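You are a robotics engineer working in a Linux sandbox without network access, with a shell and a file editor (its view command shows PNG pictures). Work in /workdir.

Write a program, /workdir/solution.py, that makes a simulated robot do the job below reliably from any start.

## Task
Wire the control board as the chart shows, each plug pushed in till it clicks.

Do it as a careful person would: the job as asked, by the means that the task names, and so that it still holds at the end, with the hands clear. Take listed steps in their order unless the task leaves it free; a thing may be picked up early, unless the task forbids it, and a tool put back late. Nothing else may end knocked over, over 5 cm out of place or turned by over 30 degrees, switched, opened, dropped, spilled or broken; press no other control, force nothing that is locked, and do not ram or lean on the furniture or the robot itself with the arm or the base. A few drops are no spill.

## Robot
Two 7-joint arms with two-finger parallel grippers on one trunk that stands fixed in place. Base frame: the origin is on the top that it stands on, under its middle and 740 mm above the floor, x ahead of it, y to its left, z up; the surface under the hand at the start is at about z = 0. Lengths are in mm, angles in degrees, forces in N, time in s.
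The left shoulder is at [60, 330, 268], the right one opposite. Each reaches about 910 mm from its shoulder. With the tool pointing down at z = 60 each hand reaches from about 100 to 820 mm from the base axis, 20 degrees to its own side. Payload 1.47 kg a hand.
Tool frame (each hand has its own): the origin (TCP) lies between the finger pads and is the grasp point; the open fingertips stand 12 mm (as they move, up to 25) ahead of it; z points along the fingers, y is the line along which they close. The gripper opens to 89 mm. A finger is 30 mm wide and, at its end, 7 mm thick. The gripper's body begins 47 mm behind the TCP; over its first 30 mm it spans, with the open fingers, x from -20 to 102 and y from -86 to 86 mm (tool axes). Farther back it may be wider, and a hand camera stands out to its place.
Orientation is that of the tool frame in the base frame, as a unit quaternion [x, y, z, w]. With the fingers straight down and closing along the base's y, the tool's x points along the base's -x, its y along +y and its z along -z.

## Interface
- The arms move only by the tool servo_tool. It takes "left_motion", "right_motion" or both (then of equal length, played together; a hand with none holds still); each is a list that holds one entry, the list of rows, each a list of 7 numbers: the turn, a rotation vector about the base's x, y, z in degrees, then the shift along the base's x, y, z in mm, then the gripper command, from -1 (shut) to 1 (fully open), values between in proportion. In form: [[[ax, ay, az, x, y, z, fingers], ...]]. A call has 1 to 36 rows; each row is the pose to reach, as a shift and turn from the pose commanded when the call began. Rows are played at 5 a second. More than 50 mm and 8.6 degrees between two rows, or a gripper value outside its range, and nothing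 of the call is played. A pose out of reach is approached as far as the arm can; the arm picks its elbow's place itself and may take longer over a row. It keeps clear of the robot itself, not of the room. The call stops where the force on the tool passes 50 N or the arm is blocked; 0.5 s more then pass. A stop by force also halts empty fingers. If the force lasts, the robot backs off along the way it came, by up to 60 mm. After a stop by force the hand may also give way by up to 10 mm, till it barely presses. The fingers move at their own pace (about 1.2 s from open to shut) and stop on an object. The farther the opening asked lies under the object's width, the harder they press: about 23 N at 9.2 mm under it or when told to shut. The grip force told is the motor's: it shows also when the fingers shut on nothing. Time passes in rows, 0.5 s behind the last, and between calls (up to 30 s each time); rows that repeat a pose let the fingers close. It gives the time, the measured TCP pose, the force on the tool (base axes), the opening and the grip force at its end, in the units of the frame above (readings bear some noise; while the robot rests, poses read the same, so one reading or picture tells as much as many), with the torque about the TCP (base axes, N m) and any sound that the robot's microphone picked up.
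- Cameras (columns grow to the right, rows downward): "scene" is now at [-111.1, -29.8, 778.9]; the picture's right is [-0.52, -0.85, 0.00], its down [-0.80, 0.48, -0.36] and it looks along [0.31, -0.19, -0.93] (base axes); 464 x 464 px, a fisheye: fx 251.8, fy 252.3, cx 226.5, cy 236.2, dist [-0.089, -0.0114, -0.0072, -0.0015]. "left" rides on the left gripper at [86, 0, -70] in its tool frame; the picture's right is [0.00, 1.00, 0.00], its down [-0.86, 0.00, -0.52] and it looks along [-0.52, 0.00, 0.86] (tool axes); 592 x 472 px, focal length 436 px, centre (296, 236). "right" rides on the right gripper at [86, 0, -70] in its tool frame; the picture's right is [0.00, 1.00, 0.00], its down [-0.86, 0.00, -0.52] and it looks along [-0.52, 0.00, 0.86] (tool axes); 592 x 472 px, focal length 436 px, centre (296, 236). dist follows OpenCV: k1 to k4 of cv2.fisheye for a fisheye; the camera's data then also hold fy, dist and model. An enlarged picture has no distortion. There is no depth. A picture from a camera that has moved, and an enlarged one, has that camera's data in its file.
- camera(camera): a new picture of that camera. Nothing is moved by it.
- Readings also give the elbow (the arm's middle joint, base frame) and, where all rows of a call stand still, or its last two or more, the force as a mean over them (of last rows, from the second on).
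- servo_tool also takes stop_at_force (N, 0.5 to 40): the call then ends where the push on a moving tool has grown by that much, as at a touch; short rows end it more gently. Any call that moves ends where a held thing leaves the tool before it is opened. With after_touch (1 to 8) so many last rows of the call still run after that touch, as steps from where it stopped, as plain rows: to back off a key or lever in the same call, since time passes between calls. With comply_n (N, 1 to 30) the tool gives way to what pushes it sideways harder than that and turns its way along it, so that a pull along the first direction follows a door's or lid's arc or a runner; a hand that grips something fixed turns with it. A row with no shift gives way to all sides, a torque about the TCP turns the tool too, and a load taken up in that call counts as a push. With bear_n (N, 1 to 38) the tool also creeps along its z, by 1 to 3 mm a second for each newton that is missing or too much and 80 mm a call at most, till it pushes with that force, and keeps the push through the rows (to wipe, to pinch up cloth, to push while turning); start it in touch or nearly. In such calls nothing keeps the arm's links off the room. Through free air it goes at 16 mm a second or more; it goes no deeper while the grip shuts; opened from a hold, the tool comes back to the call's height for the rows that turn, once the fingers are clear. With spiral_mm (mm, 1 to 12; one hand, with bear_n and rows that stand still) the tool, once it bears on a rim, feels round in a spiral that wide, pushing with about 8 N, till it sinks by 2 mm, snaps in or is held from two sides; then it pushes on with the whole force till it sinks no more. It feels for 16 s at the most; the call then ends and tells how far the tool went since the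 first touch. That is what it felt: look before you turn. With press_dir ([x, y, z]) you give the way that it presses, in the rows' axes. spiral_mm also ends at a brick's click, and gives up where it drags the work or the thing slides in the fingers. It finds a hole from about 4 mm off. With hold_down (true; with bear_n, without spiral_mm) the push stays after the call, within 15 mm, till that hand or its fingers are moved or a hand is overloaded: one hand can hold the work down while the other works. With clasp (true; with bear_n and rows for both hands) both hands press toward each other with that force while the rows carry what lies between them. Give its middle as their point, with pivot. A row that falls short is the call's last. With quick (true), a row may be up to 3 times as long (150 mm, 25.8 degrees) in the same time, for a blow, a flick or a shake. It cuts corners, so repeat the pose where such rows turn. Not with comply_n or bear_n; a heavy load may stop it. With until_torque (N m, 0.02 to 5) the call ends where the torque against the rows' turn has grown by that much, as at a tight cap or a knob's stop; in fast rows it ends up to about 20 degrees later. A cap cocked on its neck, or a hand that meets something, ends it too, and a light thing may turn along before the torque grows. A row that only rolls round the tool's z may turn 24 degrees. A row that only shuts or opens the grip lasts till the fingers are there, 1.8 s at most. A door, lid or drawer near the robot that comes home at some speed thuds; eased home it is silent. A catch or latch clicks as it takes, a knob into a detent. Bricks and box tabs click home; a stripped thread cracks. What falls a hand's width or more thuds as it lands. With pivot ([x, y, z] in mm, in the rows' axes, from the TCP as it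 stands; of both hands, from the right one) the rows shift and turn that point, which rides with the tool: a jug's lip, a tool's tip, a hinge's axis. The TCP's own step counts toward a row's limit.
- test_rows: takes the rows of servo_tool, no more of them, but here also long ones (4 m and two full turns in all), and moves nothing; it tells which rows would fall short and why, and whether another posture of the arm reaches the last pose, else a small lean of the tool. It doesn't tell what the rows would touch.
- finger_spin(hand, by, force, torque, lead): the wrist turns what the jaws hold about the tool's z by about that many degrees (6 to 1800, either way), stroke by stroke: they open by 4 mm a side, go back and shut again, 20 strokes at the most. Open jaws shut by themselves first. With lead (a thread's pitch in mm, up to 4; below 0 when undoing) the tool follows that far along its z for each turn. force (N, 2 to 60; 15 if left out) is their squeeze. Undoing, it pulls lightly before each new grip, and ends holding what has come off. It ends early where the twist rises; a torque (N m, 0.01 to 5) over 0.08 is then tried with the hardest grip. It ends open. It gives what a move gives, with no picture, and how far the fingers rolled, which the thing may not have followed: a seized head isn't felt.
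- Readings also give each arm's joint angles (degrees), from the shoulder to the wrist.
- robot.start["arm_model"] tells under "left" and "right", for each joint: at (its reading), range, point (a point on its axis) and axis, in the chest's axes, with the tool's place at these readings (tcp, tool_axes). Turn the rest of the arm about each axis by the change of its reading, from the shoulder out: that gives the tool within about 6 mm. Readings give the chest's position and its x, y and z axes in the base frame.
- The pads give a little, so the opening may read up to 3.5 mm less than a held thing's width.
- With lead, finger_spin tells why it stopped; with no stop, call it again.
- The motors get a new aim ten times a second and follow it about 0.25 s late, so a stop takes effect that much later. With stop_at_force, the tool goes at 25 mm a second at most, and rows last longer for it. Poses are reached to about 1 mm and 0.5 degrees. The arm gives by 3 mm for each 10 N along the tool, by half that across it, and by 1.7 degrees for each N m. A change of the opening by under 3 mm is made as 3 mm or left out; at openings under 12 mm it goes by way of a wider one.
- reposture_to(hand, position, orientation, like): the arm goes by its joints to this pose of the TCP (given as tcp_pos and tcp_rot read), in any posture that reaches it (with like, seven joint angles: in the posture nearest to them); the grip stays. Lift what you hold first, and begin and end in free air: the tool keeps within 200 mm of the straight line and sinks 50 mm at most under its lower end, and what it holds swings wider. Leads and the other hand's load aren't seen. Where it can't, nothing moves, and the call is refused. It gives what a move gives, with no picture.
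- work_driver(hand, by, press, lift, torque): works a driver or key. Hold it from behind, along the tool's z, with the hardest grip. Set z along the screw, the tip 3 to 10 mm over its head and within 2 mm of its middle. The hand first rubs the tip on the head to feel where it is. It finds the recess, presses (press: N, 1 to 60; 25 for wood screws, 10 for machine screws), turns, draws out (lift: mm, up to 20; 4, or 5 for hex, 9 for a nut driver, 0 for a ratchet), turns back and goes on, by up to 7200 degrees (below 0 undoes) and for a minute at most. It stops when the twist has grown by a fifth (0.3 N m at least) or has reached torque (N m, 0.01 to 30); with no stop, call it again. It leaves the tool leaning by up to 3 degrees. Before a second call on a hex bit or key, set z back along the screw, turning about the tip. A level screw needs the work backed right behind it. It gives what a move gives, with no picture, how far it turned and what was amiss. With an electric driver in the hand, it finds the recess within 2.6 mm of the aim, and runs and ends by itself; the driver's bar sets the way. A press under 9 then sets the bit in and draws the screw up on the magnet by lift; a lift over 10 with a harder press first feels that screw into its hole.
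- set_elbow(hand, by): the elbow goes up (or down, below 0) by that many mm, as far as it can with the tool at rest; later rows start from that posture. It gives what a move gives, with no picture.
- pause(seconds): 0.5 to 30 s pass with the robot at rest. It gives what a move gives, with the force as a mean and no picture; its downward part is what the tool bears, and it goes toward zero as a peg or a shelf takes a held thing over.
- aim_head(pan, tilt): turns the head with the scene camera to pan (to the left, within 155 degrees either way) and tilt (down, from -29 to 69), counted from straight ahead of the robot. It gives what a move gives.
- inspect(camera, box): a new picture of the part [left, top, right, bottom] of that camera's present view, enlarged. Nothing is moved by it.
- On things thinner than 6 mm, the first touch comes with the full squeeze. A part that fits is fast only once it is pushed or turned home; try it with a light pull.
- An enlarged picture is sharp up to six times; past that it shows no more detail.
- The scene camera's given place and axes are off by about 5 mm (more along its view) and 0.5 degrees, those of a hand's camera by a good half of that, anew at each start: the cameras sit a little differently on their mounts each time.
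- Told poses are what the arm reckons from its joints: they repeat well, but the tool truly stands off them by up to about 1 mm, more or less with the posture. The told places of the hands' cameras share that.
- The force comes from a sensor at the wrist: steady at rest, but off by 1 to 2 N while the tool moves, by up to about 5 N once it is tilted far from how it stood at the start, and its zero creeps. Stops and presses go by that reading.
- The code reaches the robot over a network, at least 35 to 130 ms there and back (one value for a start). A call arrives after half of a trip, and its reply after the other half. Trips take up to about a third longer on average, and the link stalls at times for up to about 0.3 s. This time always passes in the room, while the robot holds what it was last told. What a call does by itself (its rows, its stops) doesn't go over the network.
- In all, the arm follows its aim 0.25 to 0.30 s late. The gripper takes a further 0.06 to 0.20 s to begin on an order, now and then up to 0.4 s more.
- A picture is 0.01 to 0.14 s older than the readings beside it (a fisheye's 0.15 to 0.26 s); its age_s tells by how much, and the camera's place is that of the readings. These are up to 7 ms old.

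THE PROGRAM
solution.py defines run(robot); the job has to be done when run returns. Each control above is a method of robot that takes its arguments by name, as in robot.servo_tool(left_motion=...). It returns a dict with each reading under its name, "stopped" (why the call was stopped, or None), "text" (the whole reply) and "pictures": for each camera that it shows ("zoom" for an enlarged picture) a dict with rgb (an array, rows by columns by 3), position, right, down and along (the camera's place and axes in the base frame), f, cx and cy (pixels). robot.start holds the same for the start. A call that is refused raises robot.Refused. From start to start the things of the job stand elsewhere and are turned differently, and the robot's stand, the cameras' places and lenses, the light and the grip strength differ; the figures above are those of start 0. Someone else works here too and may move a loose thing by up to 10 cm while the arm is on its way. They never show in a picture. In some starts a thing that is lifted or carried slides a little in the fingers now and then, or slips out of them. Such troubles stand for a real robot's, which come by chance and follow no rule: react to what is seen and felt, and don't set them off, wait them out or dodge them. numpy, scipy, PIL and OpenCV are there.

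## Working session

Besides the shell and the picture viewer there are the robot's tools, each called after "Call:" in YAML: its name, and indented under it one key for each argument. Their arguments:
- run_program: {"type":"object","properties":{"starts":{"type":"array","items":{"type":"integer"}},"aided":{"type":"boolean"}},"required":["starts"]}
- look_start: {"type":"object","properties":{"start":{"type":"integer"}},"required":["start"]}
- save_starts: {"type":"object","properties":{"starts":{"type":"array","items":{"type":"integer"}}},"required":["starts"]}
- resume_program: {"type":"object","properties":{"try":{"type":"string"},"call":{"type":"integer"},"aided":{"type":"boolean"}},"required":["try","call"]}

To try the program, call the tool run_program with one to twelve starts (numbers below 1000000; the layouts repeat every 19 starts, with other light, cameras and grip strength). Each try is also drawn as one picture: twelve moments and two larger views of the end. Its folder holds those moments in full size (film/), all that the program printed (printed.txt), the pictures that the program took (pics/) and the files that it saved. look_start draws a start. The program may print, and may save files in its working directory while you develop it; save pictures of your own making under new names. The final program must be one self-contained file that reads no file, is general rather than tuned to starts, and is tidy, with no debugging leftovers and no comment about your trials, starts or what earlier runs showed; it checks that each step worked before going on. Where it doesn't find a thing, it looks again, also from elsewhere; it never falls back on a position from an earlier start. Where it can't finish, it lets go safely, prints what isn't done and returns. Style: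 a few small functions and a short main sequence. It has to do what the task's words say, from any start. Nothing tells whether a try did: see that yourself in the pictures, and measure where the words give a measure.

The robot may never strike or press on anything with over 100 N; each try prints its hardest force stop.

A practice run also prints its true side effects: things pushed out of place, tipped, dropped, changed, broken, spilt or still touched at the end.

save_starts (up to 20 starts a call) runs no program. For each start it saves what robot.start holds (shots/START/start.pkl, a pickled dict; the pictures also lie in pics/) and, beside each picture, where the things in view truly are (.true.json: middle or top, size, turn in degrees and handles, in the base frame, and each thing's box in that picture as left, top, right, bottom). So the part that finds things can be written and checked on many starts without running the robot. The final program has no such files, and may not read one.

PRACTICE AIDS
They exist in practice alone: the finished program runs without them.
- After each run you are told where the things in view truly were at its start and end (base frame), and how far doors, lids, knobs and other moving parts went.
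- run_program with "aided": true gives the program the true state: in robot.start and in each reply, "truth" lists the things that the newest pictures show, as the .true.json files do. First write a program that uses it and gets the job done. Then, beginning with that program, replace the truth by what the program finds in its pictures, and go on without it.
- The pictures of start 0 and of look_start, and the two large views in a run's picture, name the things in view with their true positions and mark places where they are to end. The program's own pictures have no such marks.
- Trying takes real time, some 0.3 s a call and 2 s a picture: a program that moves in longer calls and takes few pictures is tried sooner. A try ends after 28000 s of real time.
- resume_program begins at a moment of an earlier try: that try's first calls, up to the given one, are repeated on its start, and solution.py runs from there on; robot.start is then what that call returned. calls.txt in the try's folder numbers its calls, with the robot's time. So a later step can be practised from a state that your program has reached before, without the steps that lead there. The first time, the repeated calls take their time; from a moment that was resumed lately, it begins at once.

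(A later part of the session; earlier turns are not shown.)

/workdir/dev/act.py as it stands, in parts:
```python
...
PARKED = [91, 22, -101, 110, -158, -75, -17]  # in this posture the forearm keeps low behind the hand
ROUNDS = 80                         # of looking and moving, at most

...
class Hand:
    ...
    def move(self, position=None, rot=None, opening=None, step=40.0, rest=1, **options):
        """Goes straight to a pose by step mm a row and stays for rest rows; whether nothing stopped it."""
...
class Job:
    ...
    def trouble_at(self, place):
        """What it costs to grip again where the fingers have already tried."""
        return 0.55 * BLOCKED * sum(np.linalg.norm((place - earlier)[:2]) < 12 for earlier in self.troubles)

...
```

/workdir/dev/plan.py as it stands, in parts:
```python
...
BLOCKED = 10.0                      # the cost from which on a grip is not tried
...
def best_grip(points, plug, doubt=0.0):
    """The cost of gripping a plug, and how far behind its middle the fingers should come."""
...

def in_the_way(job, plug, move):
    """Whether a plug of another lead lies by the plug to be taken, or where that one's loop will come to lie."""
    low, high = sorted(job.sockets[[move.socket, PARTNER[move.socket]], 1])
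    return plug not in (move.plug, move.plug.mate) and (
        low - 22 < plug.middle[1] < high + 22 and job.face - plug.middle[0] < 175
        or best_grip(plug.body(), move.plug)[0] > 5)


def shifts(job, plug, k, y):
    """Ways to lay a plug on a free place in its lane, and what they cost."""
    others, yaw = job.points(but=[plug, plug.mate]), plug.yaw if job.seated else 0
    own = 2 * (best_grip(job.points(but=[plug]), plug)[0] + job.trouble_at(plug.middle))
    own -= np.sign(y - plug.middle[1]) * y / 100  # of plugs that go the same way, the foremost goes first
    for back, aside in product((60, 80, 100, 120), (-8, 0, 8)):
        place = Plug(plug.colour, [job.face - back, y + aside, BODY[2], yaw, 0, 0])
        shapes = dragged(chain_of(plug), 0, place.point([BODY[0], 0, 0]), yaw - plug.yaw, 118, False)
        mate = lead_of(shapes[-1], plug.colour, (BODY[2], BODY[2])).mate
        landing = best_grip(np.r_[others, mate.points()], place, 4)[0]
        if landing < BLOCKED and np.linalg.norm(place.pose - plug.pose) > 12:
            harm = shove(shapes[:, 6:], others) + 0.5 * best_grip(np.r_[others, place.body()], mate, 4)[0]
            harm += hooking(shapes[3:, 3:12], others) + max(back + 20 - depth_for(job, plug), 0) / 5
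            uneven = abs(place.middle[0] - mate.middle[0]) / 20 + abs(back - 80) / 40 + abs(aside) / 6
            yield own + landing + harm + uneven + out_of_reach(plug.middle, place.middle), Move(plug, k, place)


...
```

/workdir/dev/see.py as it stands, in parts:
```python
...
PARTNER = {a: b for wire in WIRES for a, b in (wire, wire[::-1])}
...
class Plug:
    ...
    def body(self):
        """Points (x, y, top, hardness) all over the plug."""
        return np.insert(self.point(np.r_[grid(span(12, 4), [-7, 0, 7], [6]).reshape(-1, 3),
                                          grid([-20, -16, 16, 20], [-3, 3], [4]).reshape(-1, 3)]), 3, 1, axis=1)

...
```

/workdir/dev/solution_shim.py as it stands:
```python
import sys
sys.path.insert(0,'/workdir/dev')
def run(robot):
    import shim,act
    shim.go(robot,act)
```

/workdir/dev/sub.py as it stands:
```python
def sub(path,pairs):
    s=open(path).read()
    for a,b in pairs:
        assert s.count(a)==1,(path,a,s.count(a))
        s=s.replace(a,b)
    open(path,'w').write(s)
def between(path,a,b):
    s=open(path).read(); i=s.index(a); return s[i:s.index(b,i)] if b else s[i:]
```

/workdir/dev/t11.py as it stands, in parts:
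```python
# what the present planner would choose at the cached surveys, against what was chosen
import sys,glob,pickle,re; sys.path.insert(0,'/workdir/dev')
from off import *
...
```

```bash
cd /workdir && cat > /tmp/e.py <<'E'
import sys; sys.path.insert(0,'/workdir/dev')
from sub import *
sub('dev/plan.py',[
(between('dev/plan.py','def in_the_way(','\n\ndef shifts('),'''def in_the_way(job, plug, move):
    """Whether a plug lies by the plug to be taken or where that one's loop will lie; or holds it in a bad place."""
    if plug in (move.plug, move.plug.mate):
        return plug is not move.plug and job.trouble_at(move.plug.middle) > BLOCKED
    low, high = sorted(job.sockets[[move.socket, PARTNER[move.socket]], 1])
    under_loop = low - 22 < plug.middle[1] < high + 22 and job.face - plug.middle[0] < 175
    return under_loop or best_grip(plug.body(), move.plug)[0] > 5
'''),
])
E
python3 /tmp/e.py && cat > solution.py <<'E'
import sys
sys.path.insert(0,'/workdir/dev')
def run(robot):
    import resume
    resume.go(robot,'023_start68',16)
E
sed -n 1,3p runs/026_start68/calls.txt | cut -c1-200; ls runs/026_start68
```

```text
1 2.1 s reposture_to
2 3.9 s reposture_to
3 6.1 s reposture_to
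calls.txt
film
film.png
log.txt
pics
printed.txt
rec.pkl
solution.py
```

Call:
resume_program:
  try: "runs/022_start68"
  call: 508

```text
start 68: the program ran to its end; ended at 1285 s after 330 calls; force stops 0; side effects: none; picture: runs/028_start68/film.png
truly, at the start (base frame, mm): blue network lead middle [258.0, 236.0, 3.0]; blue network plug middle [331.0, 289.0, 6.0], turned -67.0 degrees; blue network plug middle [349.0, 251.0, 6.0], turned -67.0 degrees; orange lamp lead middle [281.0, 159.0, 3.0]; orange lamp plug middle [367.0, 191.0, 6.0], turned -84.0 degrees; orange lamp plug middle [369.0, 148.0, 6.0], turned -84.0 degrees; yellow bus lead middle [228.0, 26.0, 3.0]; yellow bus plug middle [313.0, 55.0, 6.0], turned -84.0 degrees; yellow bus plug middle [318.0, 13.0, 6.0], turned -85.0 degrees; yellow bus lead middle [304.0, 69.0, 3.0]; yellow bus plug middle [394.0, 62.0, 6.0], turned -108.0 degrees; yellow bus plug middle [380.0, 22.0, 6.0], turned -108.0 degrees; yellow bus lead middle [278.0, -57.0, 3.0]; yellow bus plug middle [365.0, -38.0, 6.0], turned -91.0 degrees; yellow bus plug middle [365.0, -80.0, 6.0], turned -91.0 degrees; yellow bus lead middle [233.0, -168.0, 3.0]
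truly, at the end (base frame, mm): blue network lead middle [353.0, 236.0, 16.0]; blue network plug middle [440.0, 290.0, 27.0], turned -90.0 degrees; blue network plug middle [440.0, 182.0, 27.0], turned -90.0 degrees; orange lamp lead middle [352.0, 188.0, 15.0]; orange lamp plug middle [439.0, 231.0, 27.0], turned -90.0 degrees; orange lamp plug middle [439.0, 145.0, 27.0], turned -90.0 degrees; yellow bus lead middle [353.0, -22.0, 26.0]; yellow bus plug middle [438.0, 30.0, 28.0], turned -90.0 degrees; yellow bus plug middle [438.0, -80.0, 27.0], turned -90.0 degrees; yellow bus lead middle [355.0, 79.0, 15.0]; yellow bus plug middle [438.0, 108.0, 27.0], turned -90.0 degrees; yellow bus plug middle [438.0, 66.0, 27.0], turned -90.0 degrees; yellow bus lead middle [354.0, -62.0, 14.0]; yellow bus plug middle [438.0, -7.0, 27.0], turned -89.0 degrees; yellow bus plug middle [438.0, -116.0, 27.0], turned -90.0 degrees; yellow bus lead middle [354.0, -98.0, 16.0]
 330 unwired []
real 380 cpu 47
```

```bash
cd /workdir && grep "JOB\|SETB\| tug \|seen" runs/028_start68/log.txt | cut -c1-190 | head -30; python3 dev/sv.py runs/028_start68 5 "(60,480,-20,420)" 0.62 $(grep " survey" runs/028_start68/log.txt | awk '{print $1}' | head -10)
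```

```text
   6   seen (351,348,4)-(350,307,2)/11 (371,214,2)-(372,254,7)/4 6-9/3 7-10/7 8-11/6 12-13/7 (304,276,-112)-(149,266,-129)/3 [] 14
   6 JOB yellow[149.3, 266.9, 6.0, -129.6, -0.0, -0.0]/0.95 -> 5 None cost 48.5 back 7
   6   tug (45.4, Tug(grip=array([289.9, 371. ,   2. ]), yaw=-32.072362814496906, shift=array([-42.5, -67.8,   0. ]), twist=0, aloft=False))
  25   seen (352,348,4)-(348,306,5)/10 (373,211,37)-(362,230,33)/4 6-9/3 7-10/7 8-11/6 12-13/7 (299,217,-86)-(128,191,-115)/3 [] 14
  25 JOB yellow[128.6, 191.9, 6.0, -115.8, 0.0, 0.0]/0.98 -> 5 None cost 16.9 back 7
  25   tug (23.2, Tug(grip=array([299.5, 258.7,   3.3]), yaw=-95.05467790721175, shift=array([-54.8,   4.8,   0. ]), twist=50.0, aloft=True))
  33 SETBACK out of reach
  41   seen (351,348,5)-(348,306,5)/10 (373,211,37)-(362,230,33)/4 6-9/3 7-10/7 8-11/6 12-13/8 (299,217,-87)-(128,191,-115)/3 [] 14
  41 JOB yellow[128.6, 191.8, 6.0, -115.4, -0.0, 0.0]/0.98 -> 5 None cost 22.1 back 7
  41   tug (29.2, Tug(grip=array([300.4, 258.1,   3.3]), yaw=-96.18483931233767, shift=array([-54.7,   5.9,   0. ]), twist=50.0, aloft=True))
  60   seen (351,348,4)-(348,306,5)/16 (373,211,36)-(362,230,32)/4 6-9/3 7-10/7 8-11/6 12-13/7 (132,160,-80)-(260,232,-66)/3 [] 14
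  60 JOB yellow[133.0, 160.3, 6.0, -80.0, -0.0, -0.0]/0.99 -> 5 None cost 7.9 back 7
 109 SETBACK the plug did not click in
 119   seen (352,348,3)-(348,306,6)/3 (377,213,49)-(363,230,36)/4 6-9/3 7-10/7 8-11/6 12-13/7 (134,159,-89)-(281,215,-66)/3 [] 14
 119 JOB yellow[134.5, 159.7, 6.0, -89.8, -0.0, 0.0]/0.99 -> 5 None cost 11.7 back 7
 119   tug (13.4, Tug(grip=array([135.4, 203.7,   2.7]), yaw=-90.70849837219235, shift=array([ 68.8, -40.9,   0. ]), twist=50.0, aloft=True))
 154   seen (351,348,5)-(348,306,5)/3 (378,214,50)-(363,230,37)/4 5-(308,200,35)/3 6-9/3 7-10/7 8-11/6 12-13/8 [] 14
 154 JOB yellow[308.6, 200.9, 6.0, 35.4, 0.0, -0.0]/0.99 -> 4 None cost 5.0 back 7
 188   seen (351,348,4)-(348,306,6)/3 (354,227,38)-(378,214,52)/4 4-5/7 6-9/3 7-10/7 8-11/6 12-13/7 [] 14
 188 JOB orange[378.6, 214.4, 6.0, 52.0, 0.0, -0.0]/1.00 -> 3 None cost 6.9 back 15
 223   seen (351,348,4)-(348,306,5)/3 3-(364,238,50)/5 4-5/8 6-9/3 7-10/7 8-11/6 12-13/8 [] 14
 223 JOB orange[364.2, 238.4, 6.0, 50.9, 0.0, -0.0]/1.00 -> 1 None cost 0.0 back 7
 258   seen (351,348,4)-(348,306,5)/3 1-3/7 4-5/8 6-9/3 7-10/7 8-11/6 12-13/8 [] 14
 258 JOB blue[348.4, 306.5, 6.0, 5.8, 0.0, 0.0]/1.00 -> 2 None cost 0.0 back 7
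 295   seen 2-(359,328,61)/4 1-3/11 4-5/7 6-9/3 7-10/7 8-11/6 12-13/7 [] 14
 295 JOB blue[359.8, 328.2, 6.0, 61.7, 0.0, -0.0]/1.00 -> 0 None cost 0.0 back 7
 330   seen 0-2/6 1-3/9 4-5/7 6-9/3 7-10/7 8-11/6 12-13/7 [] 14
```

View /workdir/dev/v.png

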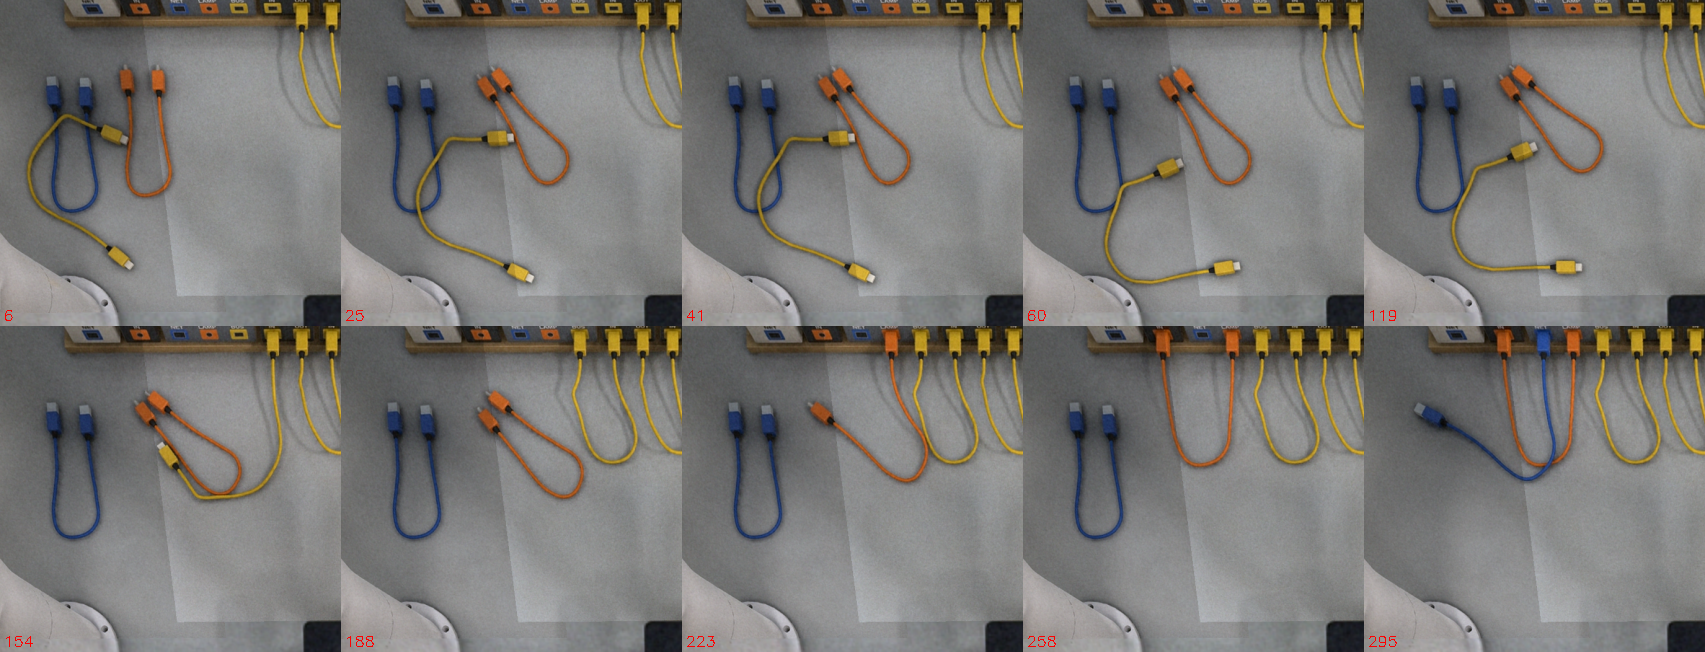

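```bash
cd /workdir && awk '$1>=25 && $1<=35 || $1>=60 && $1<=150' runs/028_start68/log.txt | grep -v "seen\|survey" | cut -c1-200
```

```text
  25   options {}
  25 JOB yellow[128.6, 191.9, 6.0, -115.8, 0.0, 0.0]/0.98 -> 5 None cost 16.9 back 7
  25   tug (23.2, Tug(grip=array([299.5, 258.7,   3.3]), yaw=-95.05467790721175, shift=array([-54.8,   4.8,   0. ]), twist=50.0, aloft=True))
  32   close yellow[128.6, 191.9, 6.0, -115.8, 0.0, 0.0]/0.98 0.89 yellow[126.4, 192.9, 5.7, -115.7, -0.1, 0.6]/0.79
  33 SETBACK out of reach
  60   options {}
  60 JOB yellow[133.0, 160.3, 6.0, -80.0, -0.0, -0.0]/0.99 -> 5 None cost 7.9 back 7
  67   close yellow[133.0, 160.3, 6.0, -80.0, -0.0, -0.0]/0.99 0.99 yellow[133.3, 160.4, 6.1, -80.8, 0.3, 0.0]/0.98
  69   down [130.9 167.1  26.8] [-0.2 -0.4 -0.6]
  71   shut [131.2 167.3  26.8] [-0.5 -0.2 -0.6] 14.0
  76   held yellow[7.2, 1.0, -20.7, 0.0, 0.4, 0.0]/0.98 d [-0.6 -0.9  0.6 -0.1  0.   0. ] 1.0 hole [ 0.3 -1.1] 0.91
  80     push -0.2/13,2,4 MISS
  83   held yellow[6.6, 0.1, -20.1, 0.0, 0.5, 0.0]/1.00 d [ 0.2 -0.1  0.1  0.  -0.1  0. ] 1.0 hole [ 0.2 -1. ] 0.91
  86     spiral [6.6 1.2 2.5] 
  92     push 3.5/0,-0,0 3.7/8,1,3 4.3/14,3,4 6.1/20,3,6 6.4/25,4,7 7.6/30,5,8 MISS
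  95   held yellow[6.8, -0.0, -20.0, 0.0, 0.4, 0.0]/1.00 d [-0.1  0.1  0.4 -0.1  1.3  0. ] 1.0 hole [ 0.3 -0.6] 0.91
  98     spiral [7.  0.9 2.5] 
 104     push 4.0/-0,-0,0 4.2/7,2,2 4.6/14,3,4 5.2/18,4,2 6.8/25,6,7 7.1/29,6,7 MISS
 109 SETBACK the plug did not click in
 119   options {}
 119 JOB yellow[134.5, 159.7, 6.0, -89.8, -0.0, 0.0]/0.99 -> 5 None cost 11.7 back 7
 119   tug (13.4, Tug(grip=array([135.4, 203.7,   2.7]), yaw=-90.70849837219235, shift=array([ 68.8, -40.9,   0. ]), twist=50.0, aloft=True))
 126   close yellow[134.5, 159.7, 6.0, -89.8, -0.0, 0.0]/0.99 0.99 yellow[134.4, 159.1, 5.6, -90.7, 0.6, 0.2]/0.99
 128   down [134.4 166.4  26.3] [0. 0. 0.]
 130   shut [134.4 166.4  26.2] [-0.2 -0.1  0. ] 14.0
 135   held yellow[7.2, 0.1, -20.6, 0.0, 0.4, 0.0]/0.99 d [-0.6 -0.1  1.  -0.1 -0.3  0. ] 1.0 hole [ 0.2 -1.2] 0.91
 143     push -0.4/9,2,3 2.3/13,2,5 6.4/9,1,2 CLICK
```

Call:
resume_program:
  try: "runs/023_start68"
  call: 646

```text
start 68: the program ran to its end; ended at 1417 s after 315 calls; force stops 0; side effects: none; picture: runs/029_start68/film.png
truly, at the start (base frame, mm): blue network lead middle [258.0, 236.0, 3.0]; blue network plug middle [331.0, 289.0, 6.0], turned -67.0 degrees; blue network plug middle [349.0, 251.0, 6.0], turned -67.0 degrees; orange lamp lead middle [281.0, 159.0, 3.0]; orange lamp plug middle [367.0, 191.0, 6.0], turned -84.0 degrees; orange lamp plug middle [369.0, 148.0, 6.0], turned -84.0 degrees; yellow bus lead middle [228.0, 26.0, 3.0]; yellow bus plug middle [313.0, 55.0, 6.0], turned -84.0 degrees; yellow bus plug middle [318.0, 13.0, 6.0], turned -85.0 degrees; yellow bus lead middle [304.0, 69.0, 3.0]; yellow bus plug middle [394.0, 62.0, 6.0], turned -108.0 degrees; yellow bus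 plug middle [380.0, 22.0, 6.0], turned -108.0 degrees; yellow bus lead middle [278.0, -57.0, 3.0]; yellow bus plug middle [365.0, -38.0, 6.0], turned -91.0 degrees; yellow bus plug middle [365.0, -80.0, 6.0], turned -91.0 degrees; yellow bus lead middle [233.0, -168.0, 3.0]
truly, at the end (base frame, mm): blue network lead middle [265.0, 323.0, 3.0]; blue network plug middle [355.0, 347.0, 6.0], turned -85.0 degrees; blue network plug middle [353.0, 306.0, 6.0], turned -88.0 degrees; orange lamp lead middle [285.0, 234.0, 3.0]; orange lamp plug middle [374.0, 256.0, 6.0], turned -86.0 degrees; orange lamp plug middle [371.0, 216.0, 6.0], turned -89.0 degrees; yellow bus lead middle [353.0, -26.0, 17.0]; yellow bus plug middle [438.0, 30.0, 27.0], turned -89.0 degrees; yellow bus plug middle [438.0, -80.0, 27.0], turned -90.0 degrees; yellow bus lead middle [346.0, 53.0, 11.0]; yellow bus plug middle [348.0, 132.0, 7.0], turned -158.0 degrees; yellow bus plug middle [399.0, 106.0, 7.0], turned -84.0 degrees; yellow bus lead middle [354.0, -61.0, 14.0]; yellow bus plug middle [438.0, -7.0, 27.0], turned -89.0 degrees; yellow bus plug middle [438.0, -115.0, 27.0], turned -91.0 degrees; yellow bus lead middle [353.0, -99.0, 16.0]
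 315 unwired [(0, 2), (1, 3), (4, 5)]
real 283 cpu 70
```

```bash
cd /workdir && grep "JOB\|SETB\| tug \|shut \|close" runs/029_start68/log.txt | cut -c1-170 | head -48; python3 dev/sv.py runs/029_start68 6 "(260,470,0,230)" 1.05 $(grep " survey" runs/029_start68/log.txt | awk '{print $1}' | head -18)
```

```text
   6 JOB yellow[419.5, 76.2, 6.0, -20.4, 0.0, -0.0]/1.00 -> 5 None cost 0.0 back 7
  13   close yellow[419.5, 76.2, 6.0, -20.4, 0.0, -0.0]/1.00 1.0 yellow[417.3, 75.8, 9.1, -21.0, 1.4, -15.6]/0.78
  17   shut [410.6  78.5  28.9] [-0.3  0.1  0.6] 12.2
Looking again: the fingers did not shut on it
  17 SETBACK the fingers did not shut on it
  27 JOB yellow[420.0, 77.7, 6.0, -19.6, 0.0, -0.0]/1.00 -> 5 None cost 5.5 back 7
  34   close yellow[420.0, 77.7, 6.0, -19.6, 0.0, -0.0]/1.00 1.0 yellow[417.4, 77.4, 9.5, -19.9, 1.2, -15.4]/0.80
  38   shut [411.1  79.5  29.8] [ 0.1 -0.1  1. ] 11.9
Looking again: the fingers did not shut on it
  38 SETBACK the fingers did not shut on it
  48 JOB yellow[365.3, 150.5, 6.0, 83.5, 0.0, -0.0]/0.99 -> 4 yellow[371.6, 162.5, 6.0, 83.5, 0.0, 0.0]/1.00 cost 0.0 back 7
  55   close yellow[365.3, 150.5, 6.0, 83.5, 0.0, -0.0]/0.99 0.99 yellow[363.7, 150.5, 8.0, 84.3, 3.6, -12.6]/0.59
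  59   shut [363.4 143.3  27.4] [0.  0.  0.2] 11.9
Looking again: the fingers did not shut on it
  59 SETBACK the fingers did not shut on it
  69 JOB yellow[365.2, 150.6, 6.0, 85.1, 0.0, -0.0]/1.00 -> 4 yellow[371.6, 162.5, 6.0, 85.1, 0.0, 0.0]/1.00 cost 5.5 back 7
  76   close yellow[365.2, 150.6, 6.0, 85.1, 0.0, -0.0]/1.00 0.98 yellow[364.0, 150.3, 8.1, 85.1, 2.0, -12.9]/0.51
  80   shut [362.8 143.6  28.5] [-0.2 -0.3 -0.2] 11.9
Looking again: the fingers did not shut on it
  80 SETBACK the fingers did not shut on it
  90 JOB yellow[364.5, 150.6, 6.0, 85.5, 0.0, -0.0]/0.99 -> 4 yellow[371.6, 162.5, 6.0, 85.5, 0.0, 0.0]/1.00 cost 11.0 back 7
  90   tug (5.6, Tug(grip=array([364.6, 103.4,   2. ]), yaw=91.19680549472793, shift=array([-15.5,  25.7,   0. ]), twist=-50.0, aloft=True))
  93 SETBACK the fingers met something
 102 JOB yellow[365.9, 150.3, 6.0, 84.6, 0.0, -0.0]/0.99 -> 4 yellow[371.6, 162.5, 6.0, 84.6, 0.0, 0.0]/1.00 cost 11.0 back 7
 102   tug (14.7, Tug(grip=array([378.7,  50. ,   2. ]), yaw=95.57361520054593, shift=array([-29.9,  -2.9,   0. ]), twist=0, aloft=False))
 109   close yellow[365.9, 150.3, 6.0, 84.6, 0.0, -0.0]/0.99 0.97 yellow[364.4, 150.0, 7.8, 85.7, 3.9, -12.4]/0.52
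 113   shut [364.1 142.8  27.9] [-0.3 -0.1 -0.1] 11.9
Looking again: the fingers did not shut on it
 113 SETBACK the fingers did not shut on it
 123 JOB yellow[366.0, 150.3, 6.0, 84.9, 0.0, -0.0]/0.99 -> 4 yellow[371.6, 162.5, 6.0, 84.9, 0.0, 0.0]/1.00 cost 16.5 back 7
 123   tug (11.4, Tug(grip=array([365.3, 103.1,   2. ]), yaw=83.72872345576671, shift=array([-12.1,  27.5,   0. ]), twist=-50.0, aloft=True))
 129   shut [365.6 102.6  30.9] [ 0.  -0.7  2.1] 1.1
Looking again: the fingers did not shut on it
 129 SETBACK the fingers did not shut on it
 139 JOB yellow[426.2, 108.8, 6.0, 6.8, 0.0, 0.0]/0.98 -> 5 None cost 0.0 back 7
 146   close yellow[426.2, 108.8, 6.0, 6.8, 0.0, 0.0]/0.98 0.99 yellow[424.6, 108.7, 7.7, 5.7, 0.9, 0.6]/0.59
 150   shut [417.8 107.2  27.7] [-0.3 -0.4  0. ] 12.2
Looking again: the fingers did not shut on it
 150 SETBACK the fingers did not shut on it
 160 JOB yellow[426.0, 109.7, 6.0, 6.2, 0.0, -0.0]/0.98 -> 5 None cost 5.5 back 7
 167   close yellow[426.0, 109.7, 6.0, 6.2, 0.0, -0.0]/0.98 1.0 yellow[423.8, 109.3, 8.6, 5.7, 0.6, -2.2]/0.69
 171   shut [417.  108.7  29.2] [ 0.2 -0.3  0.9] 12.2
Looking again: the fingers did not shut on it
 171 SETBACK the fingers did not shut on it
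 181 JOB yellow[362.0, 152.1, 6.0, 90.1, 0.0, -0.0]/0.99 -> 4 yellow[371.6, 162.5, 6.0, 90.1, 0.0, 0.0]/1.00 cost 16.5 back 7
 181   tug (9.7, Tug(grip=array([395.1,  50.1,   2. ]), yaw=103.67539983966431, shift=array([-53.4, -13. ,   0. ]), twist=0, aloft=False))
 186   shut [395.3  50.6  25.5] [0.1 0.3 0.3] 0.0
Looking again: the fingers did not shut on it
```

View /workdir/dev/v.png

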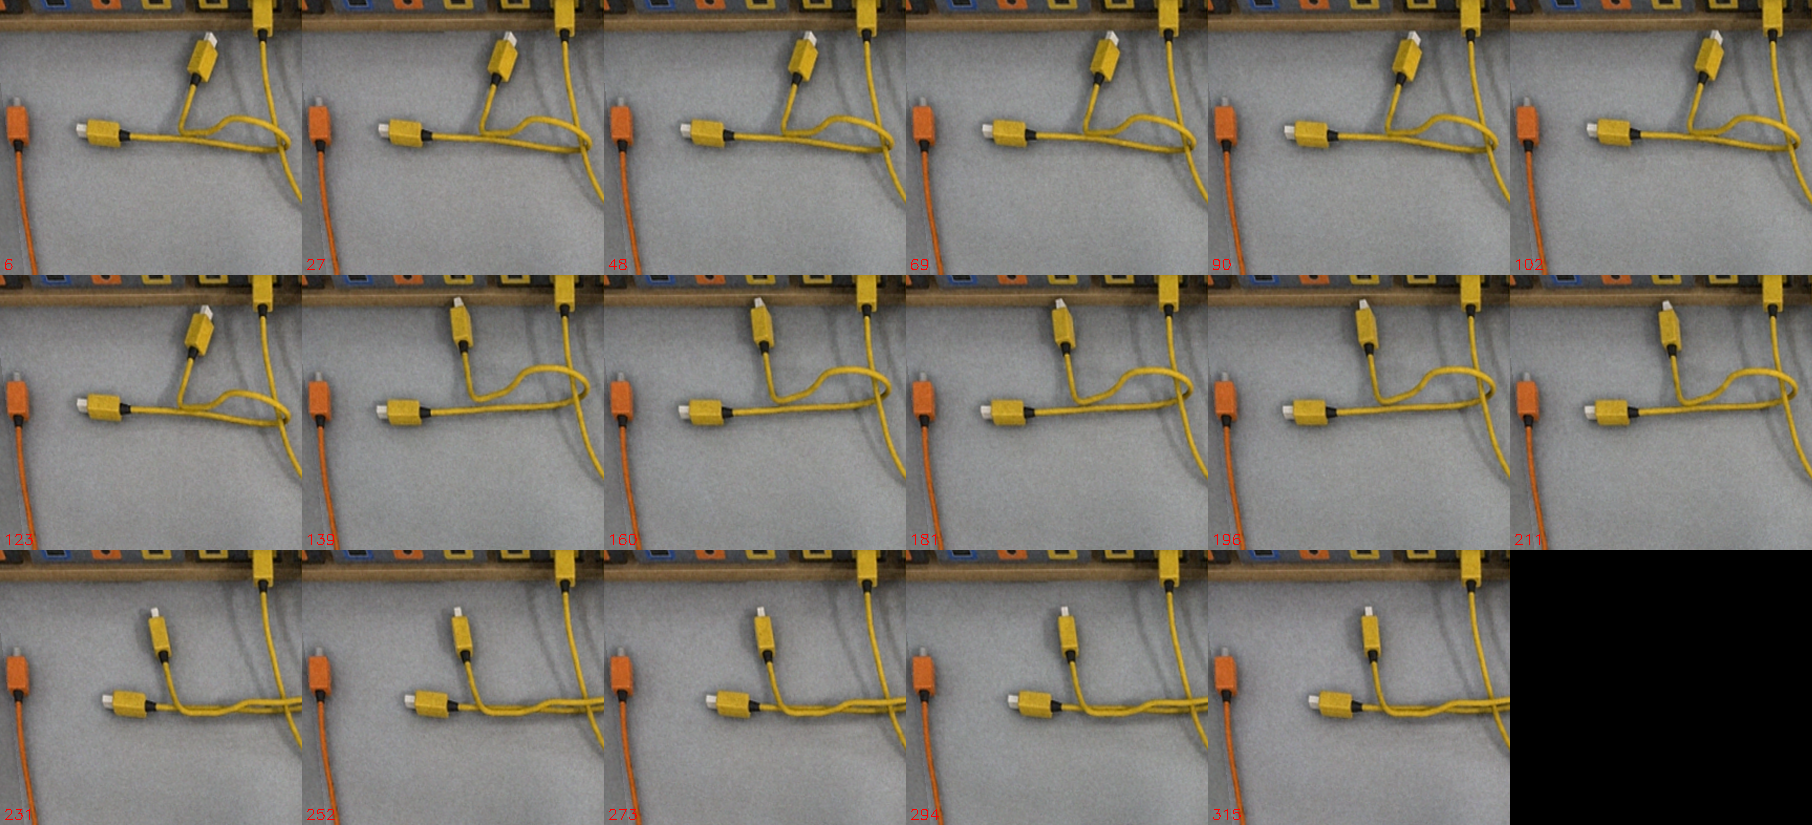

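```bash
cd /workdir && cp dev/solution_shim.py solution.py && sed -i 's/^ROUNDS = 80 /ROUNDS = 60 /' dev/act.py
```

```text
(no output)
```

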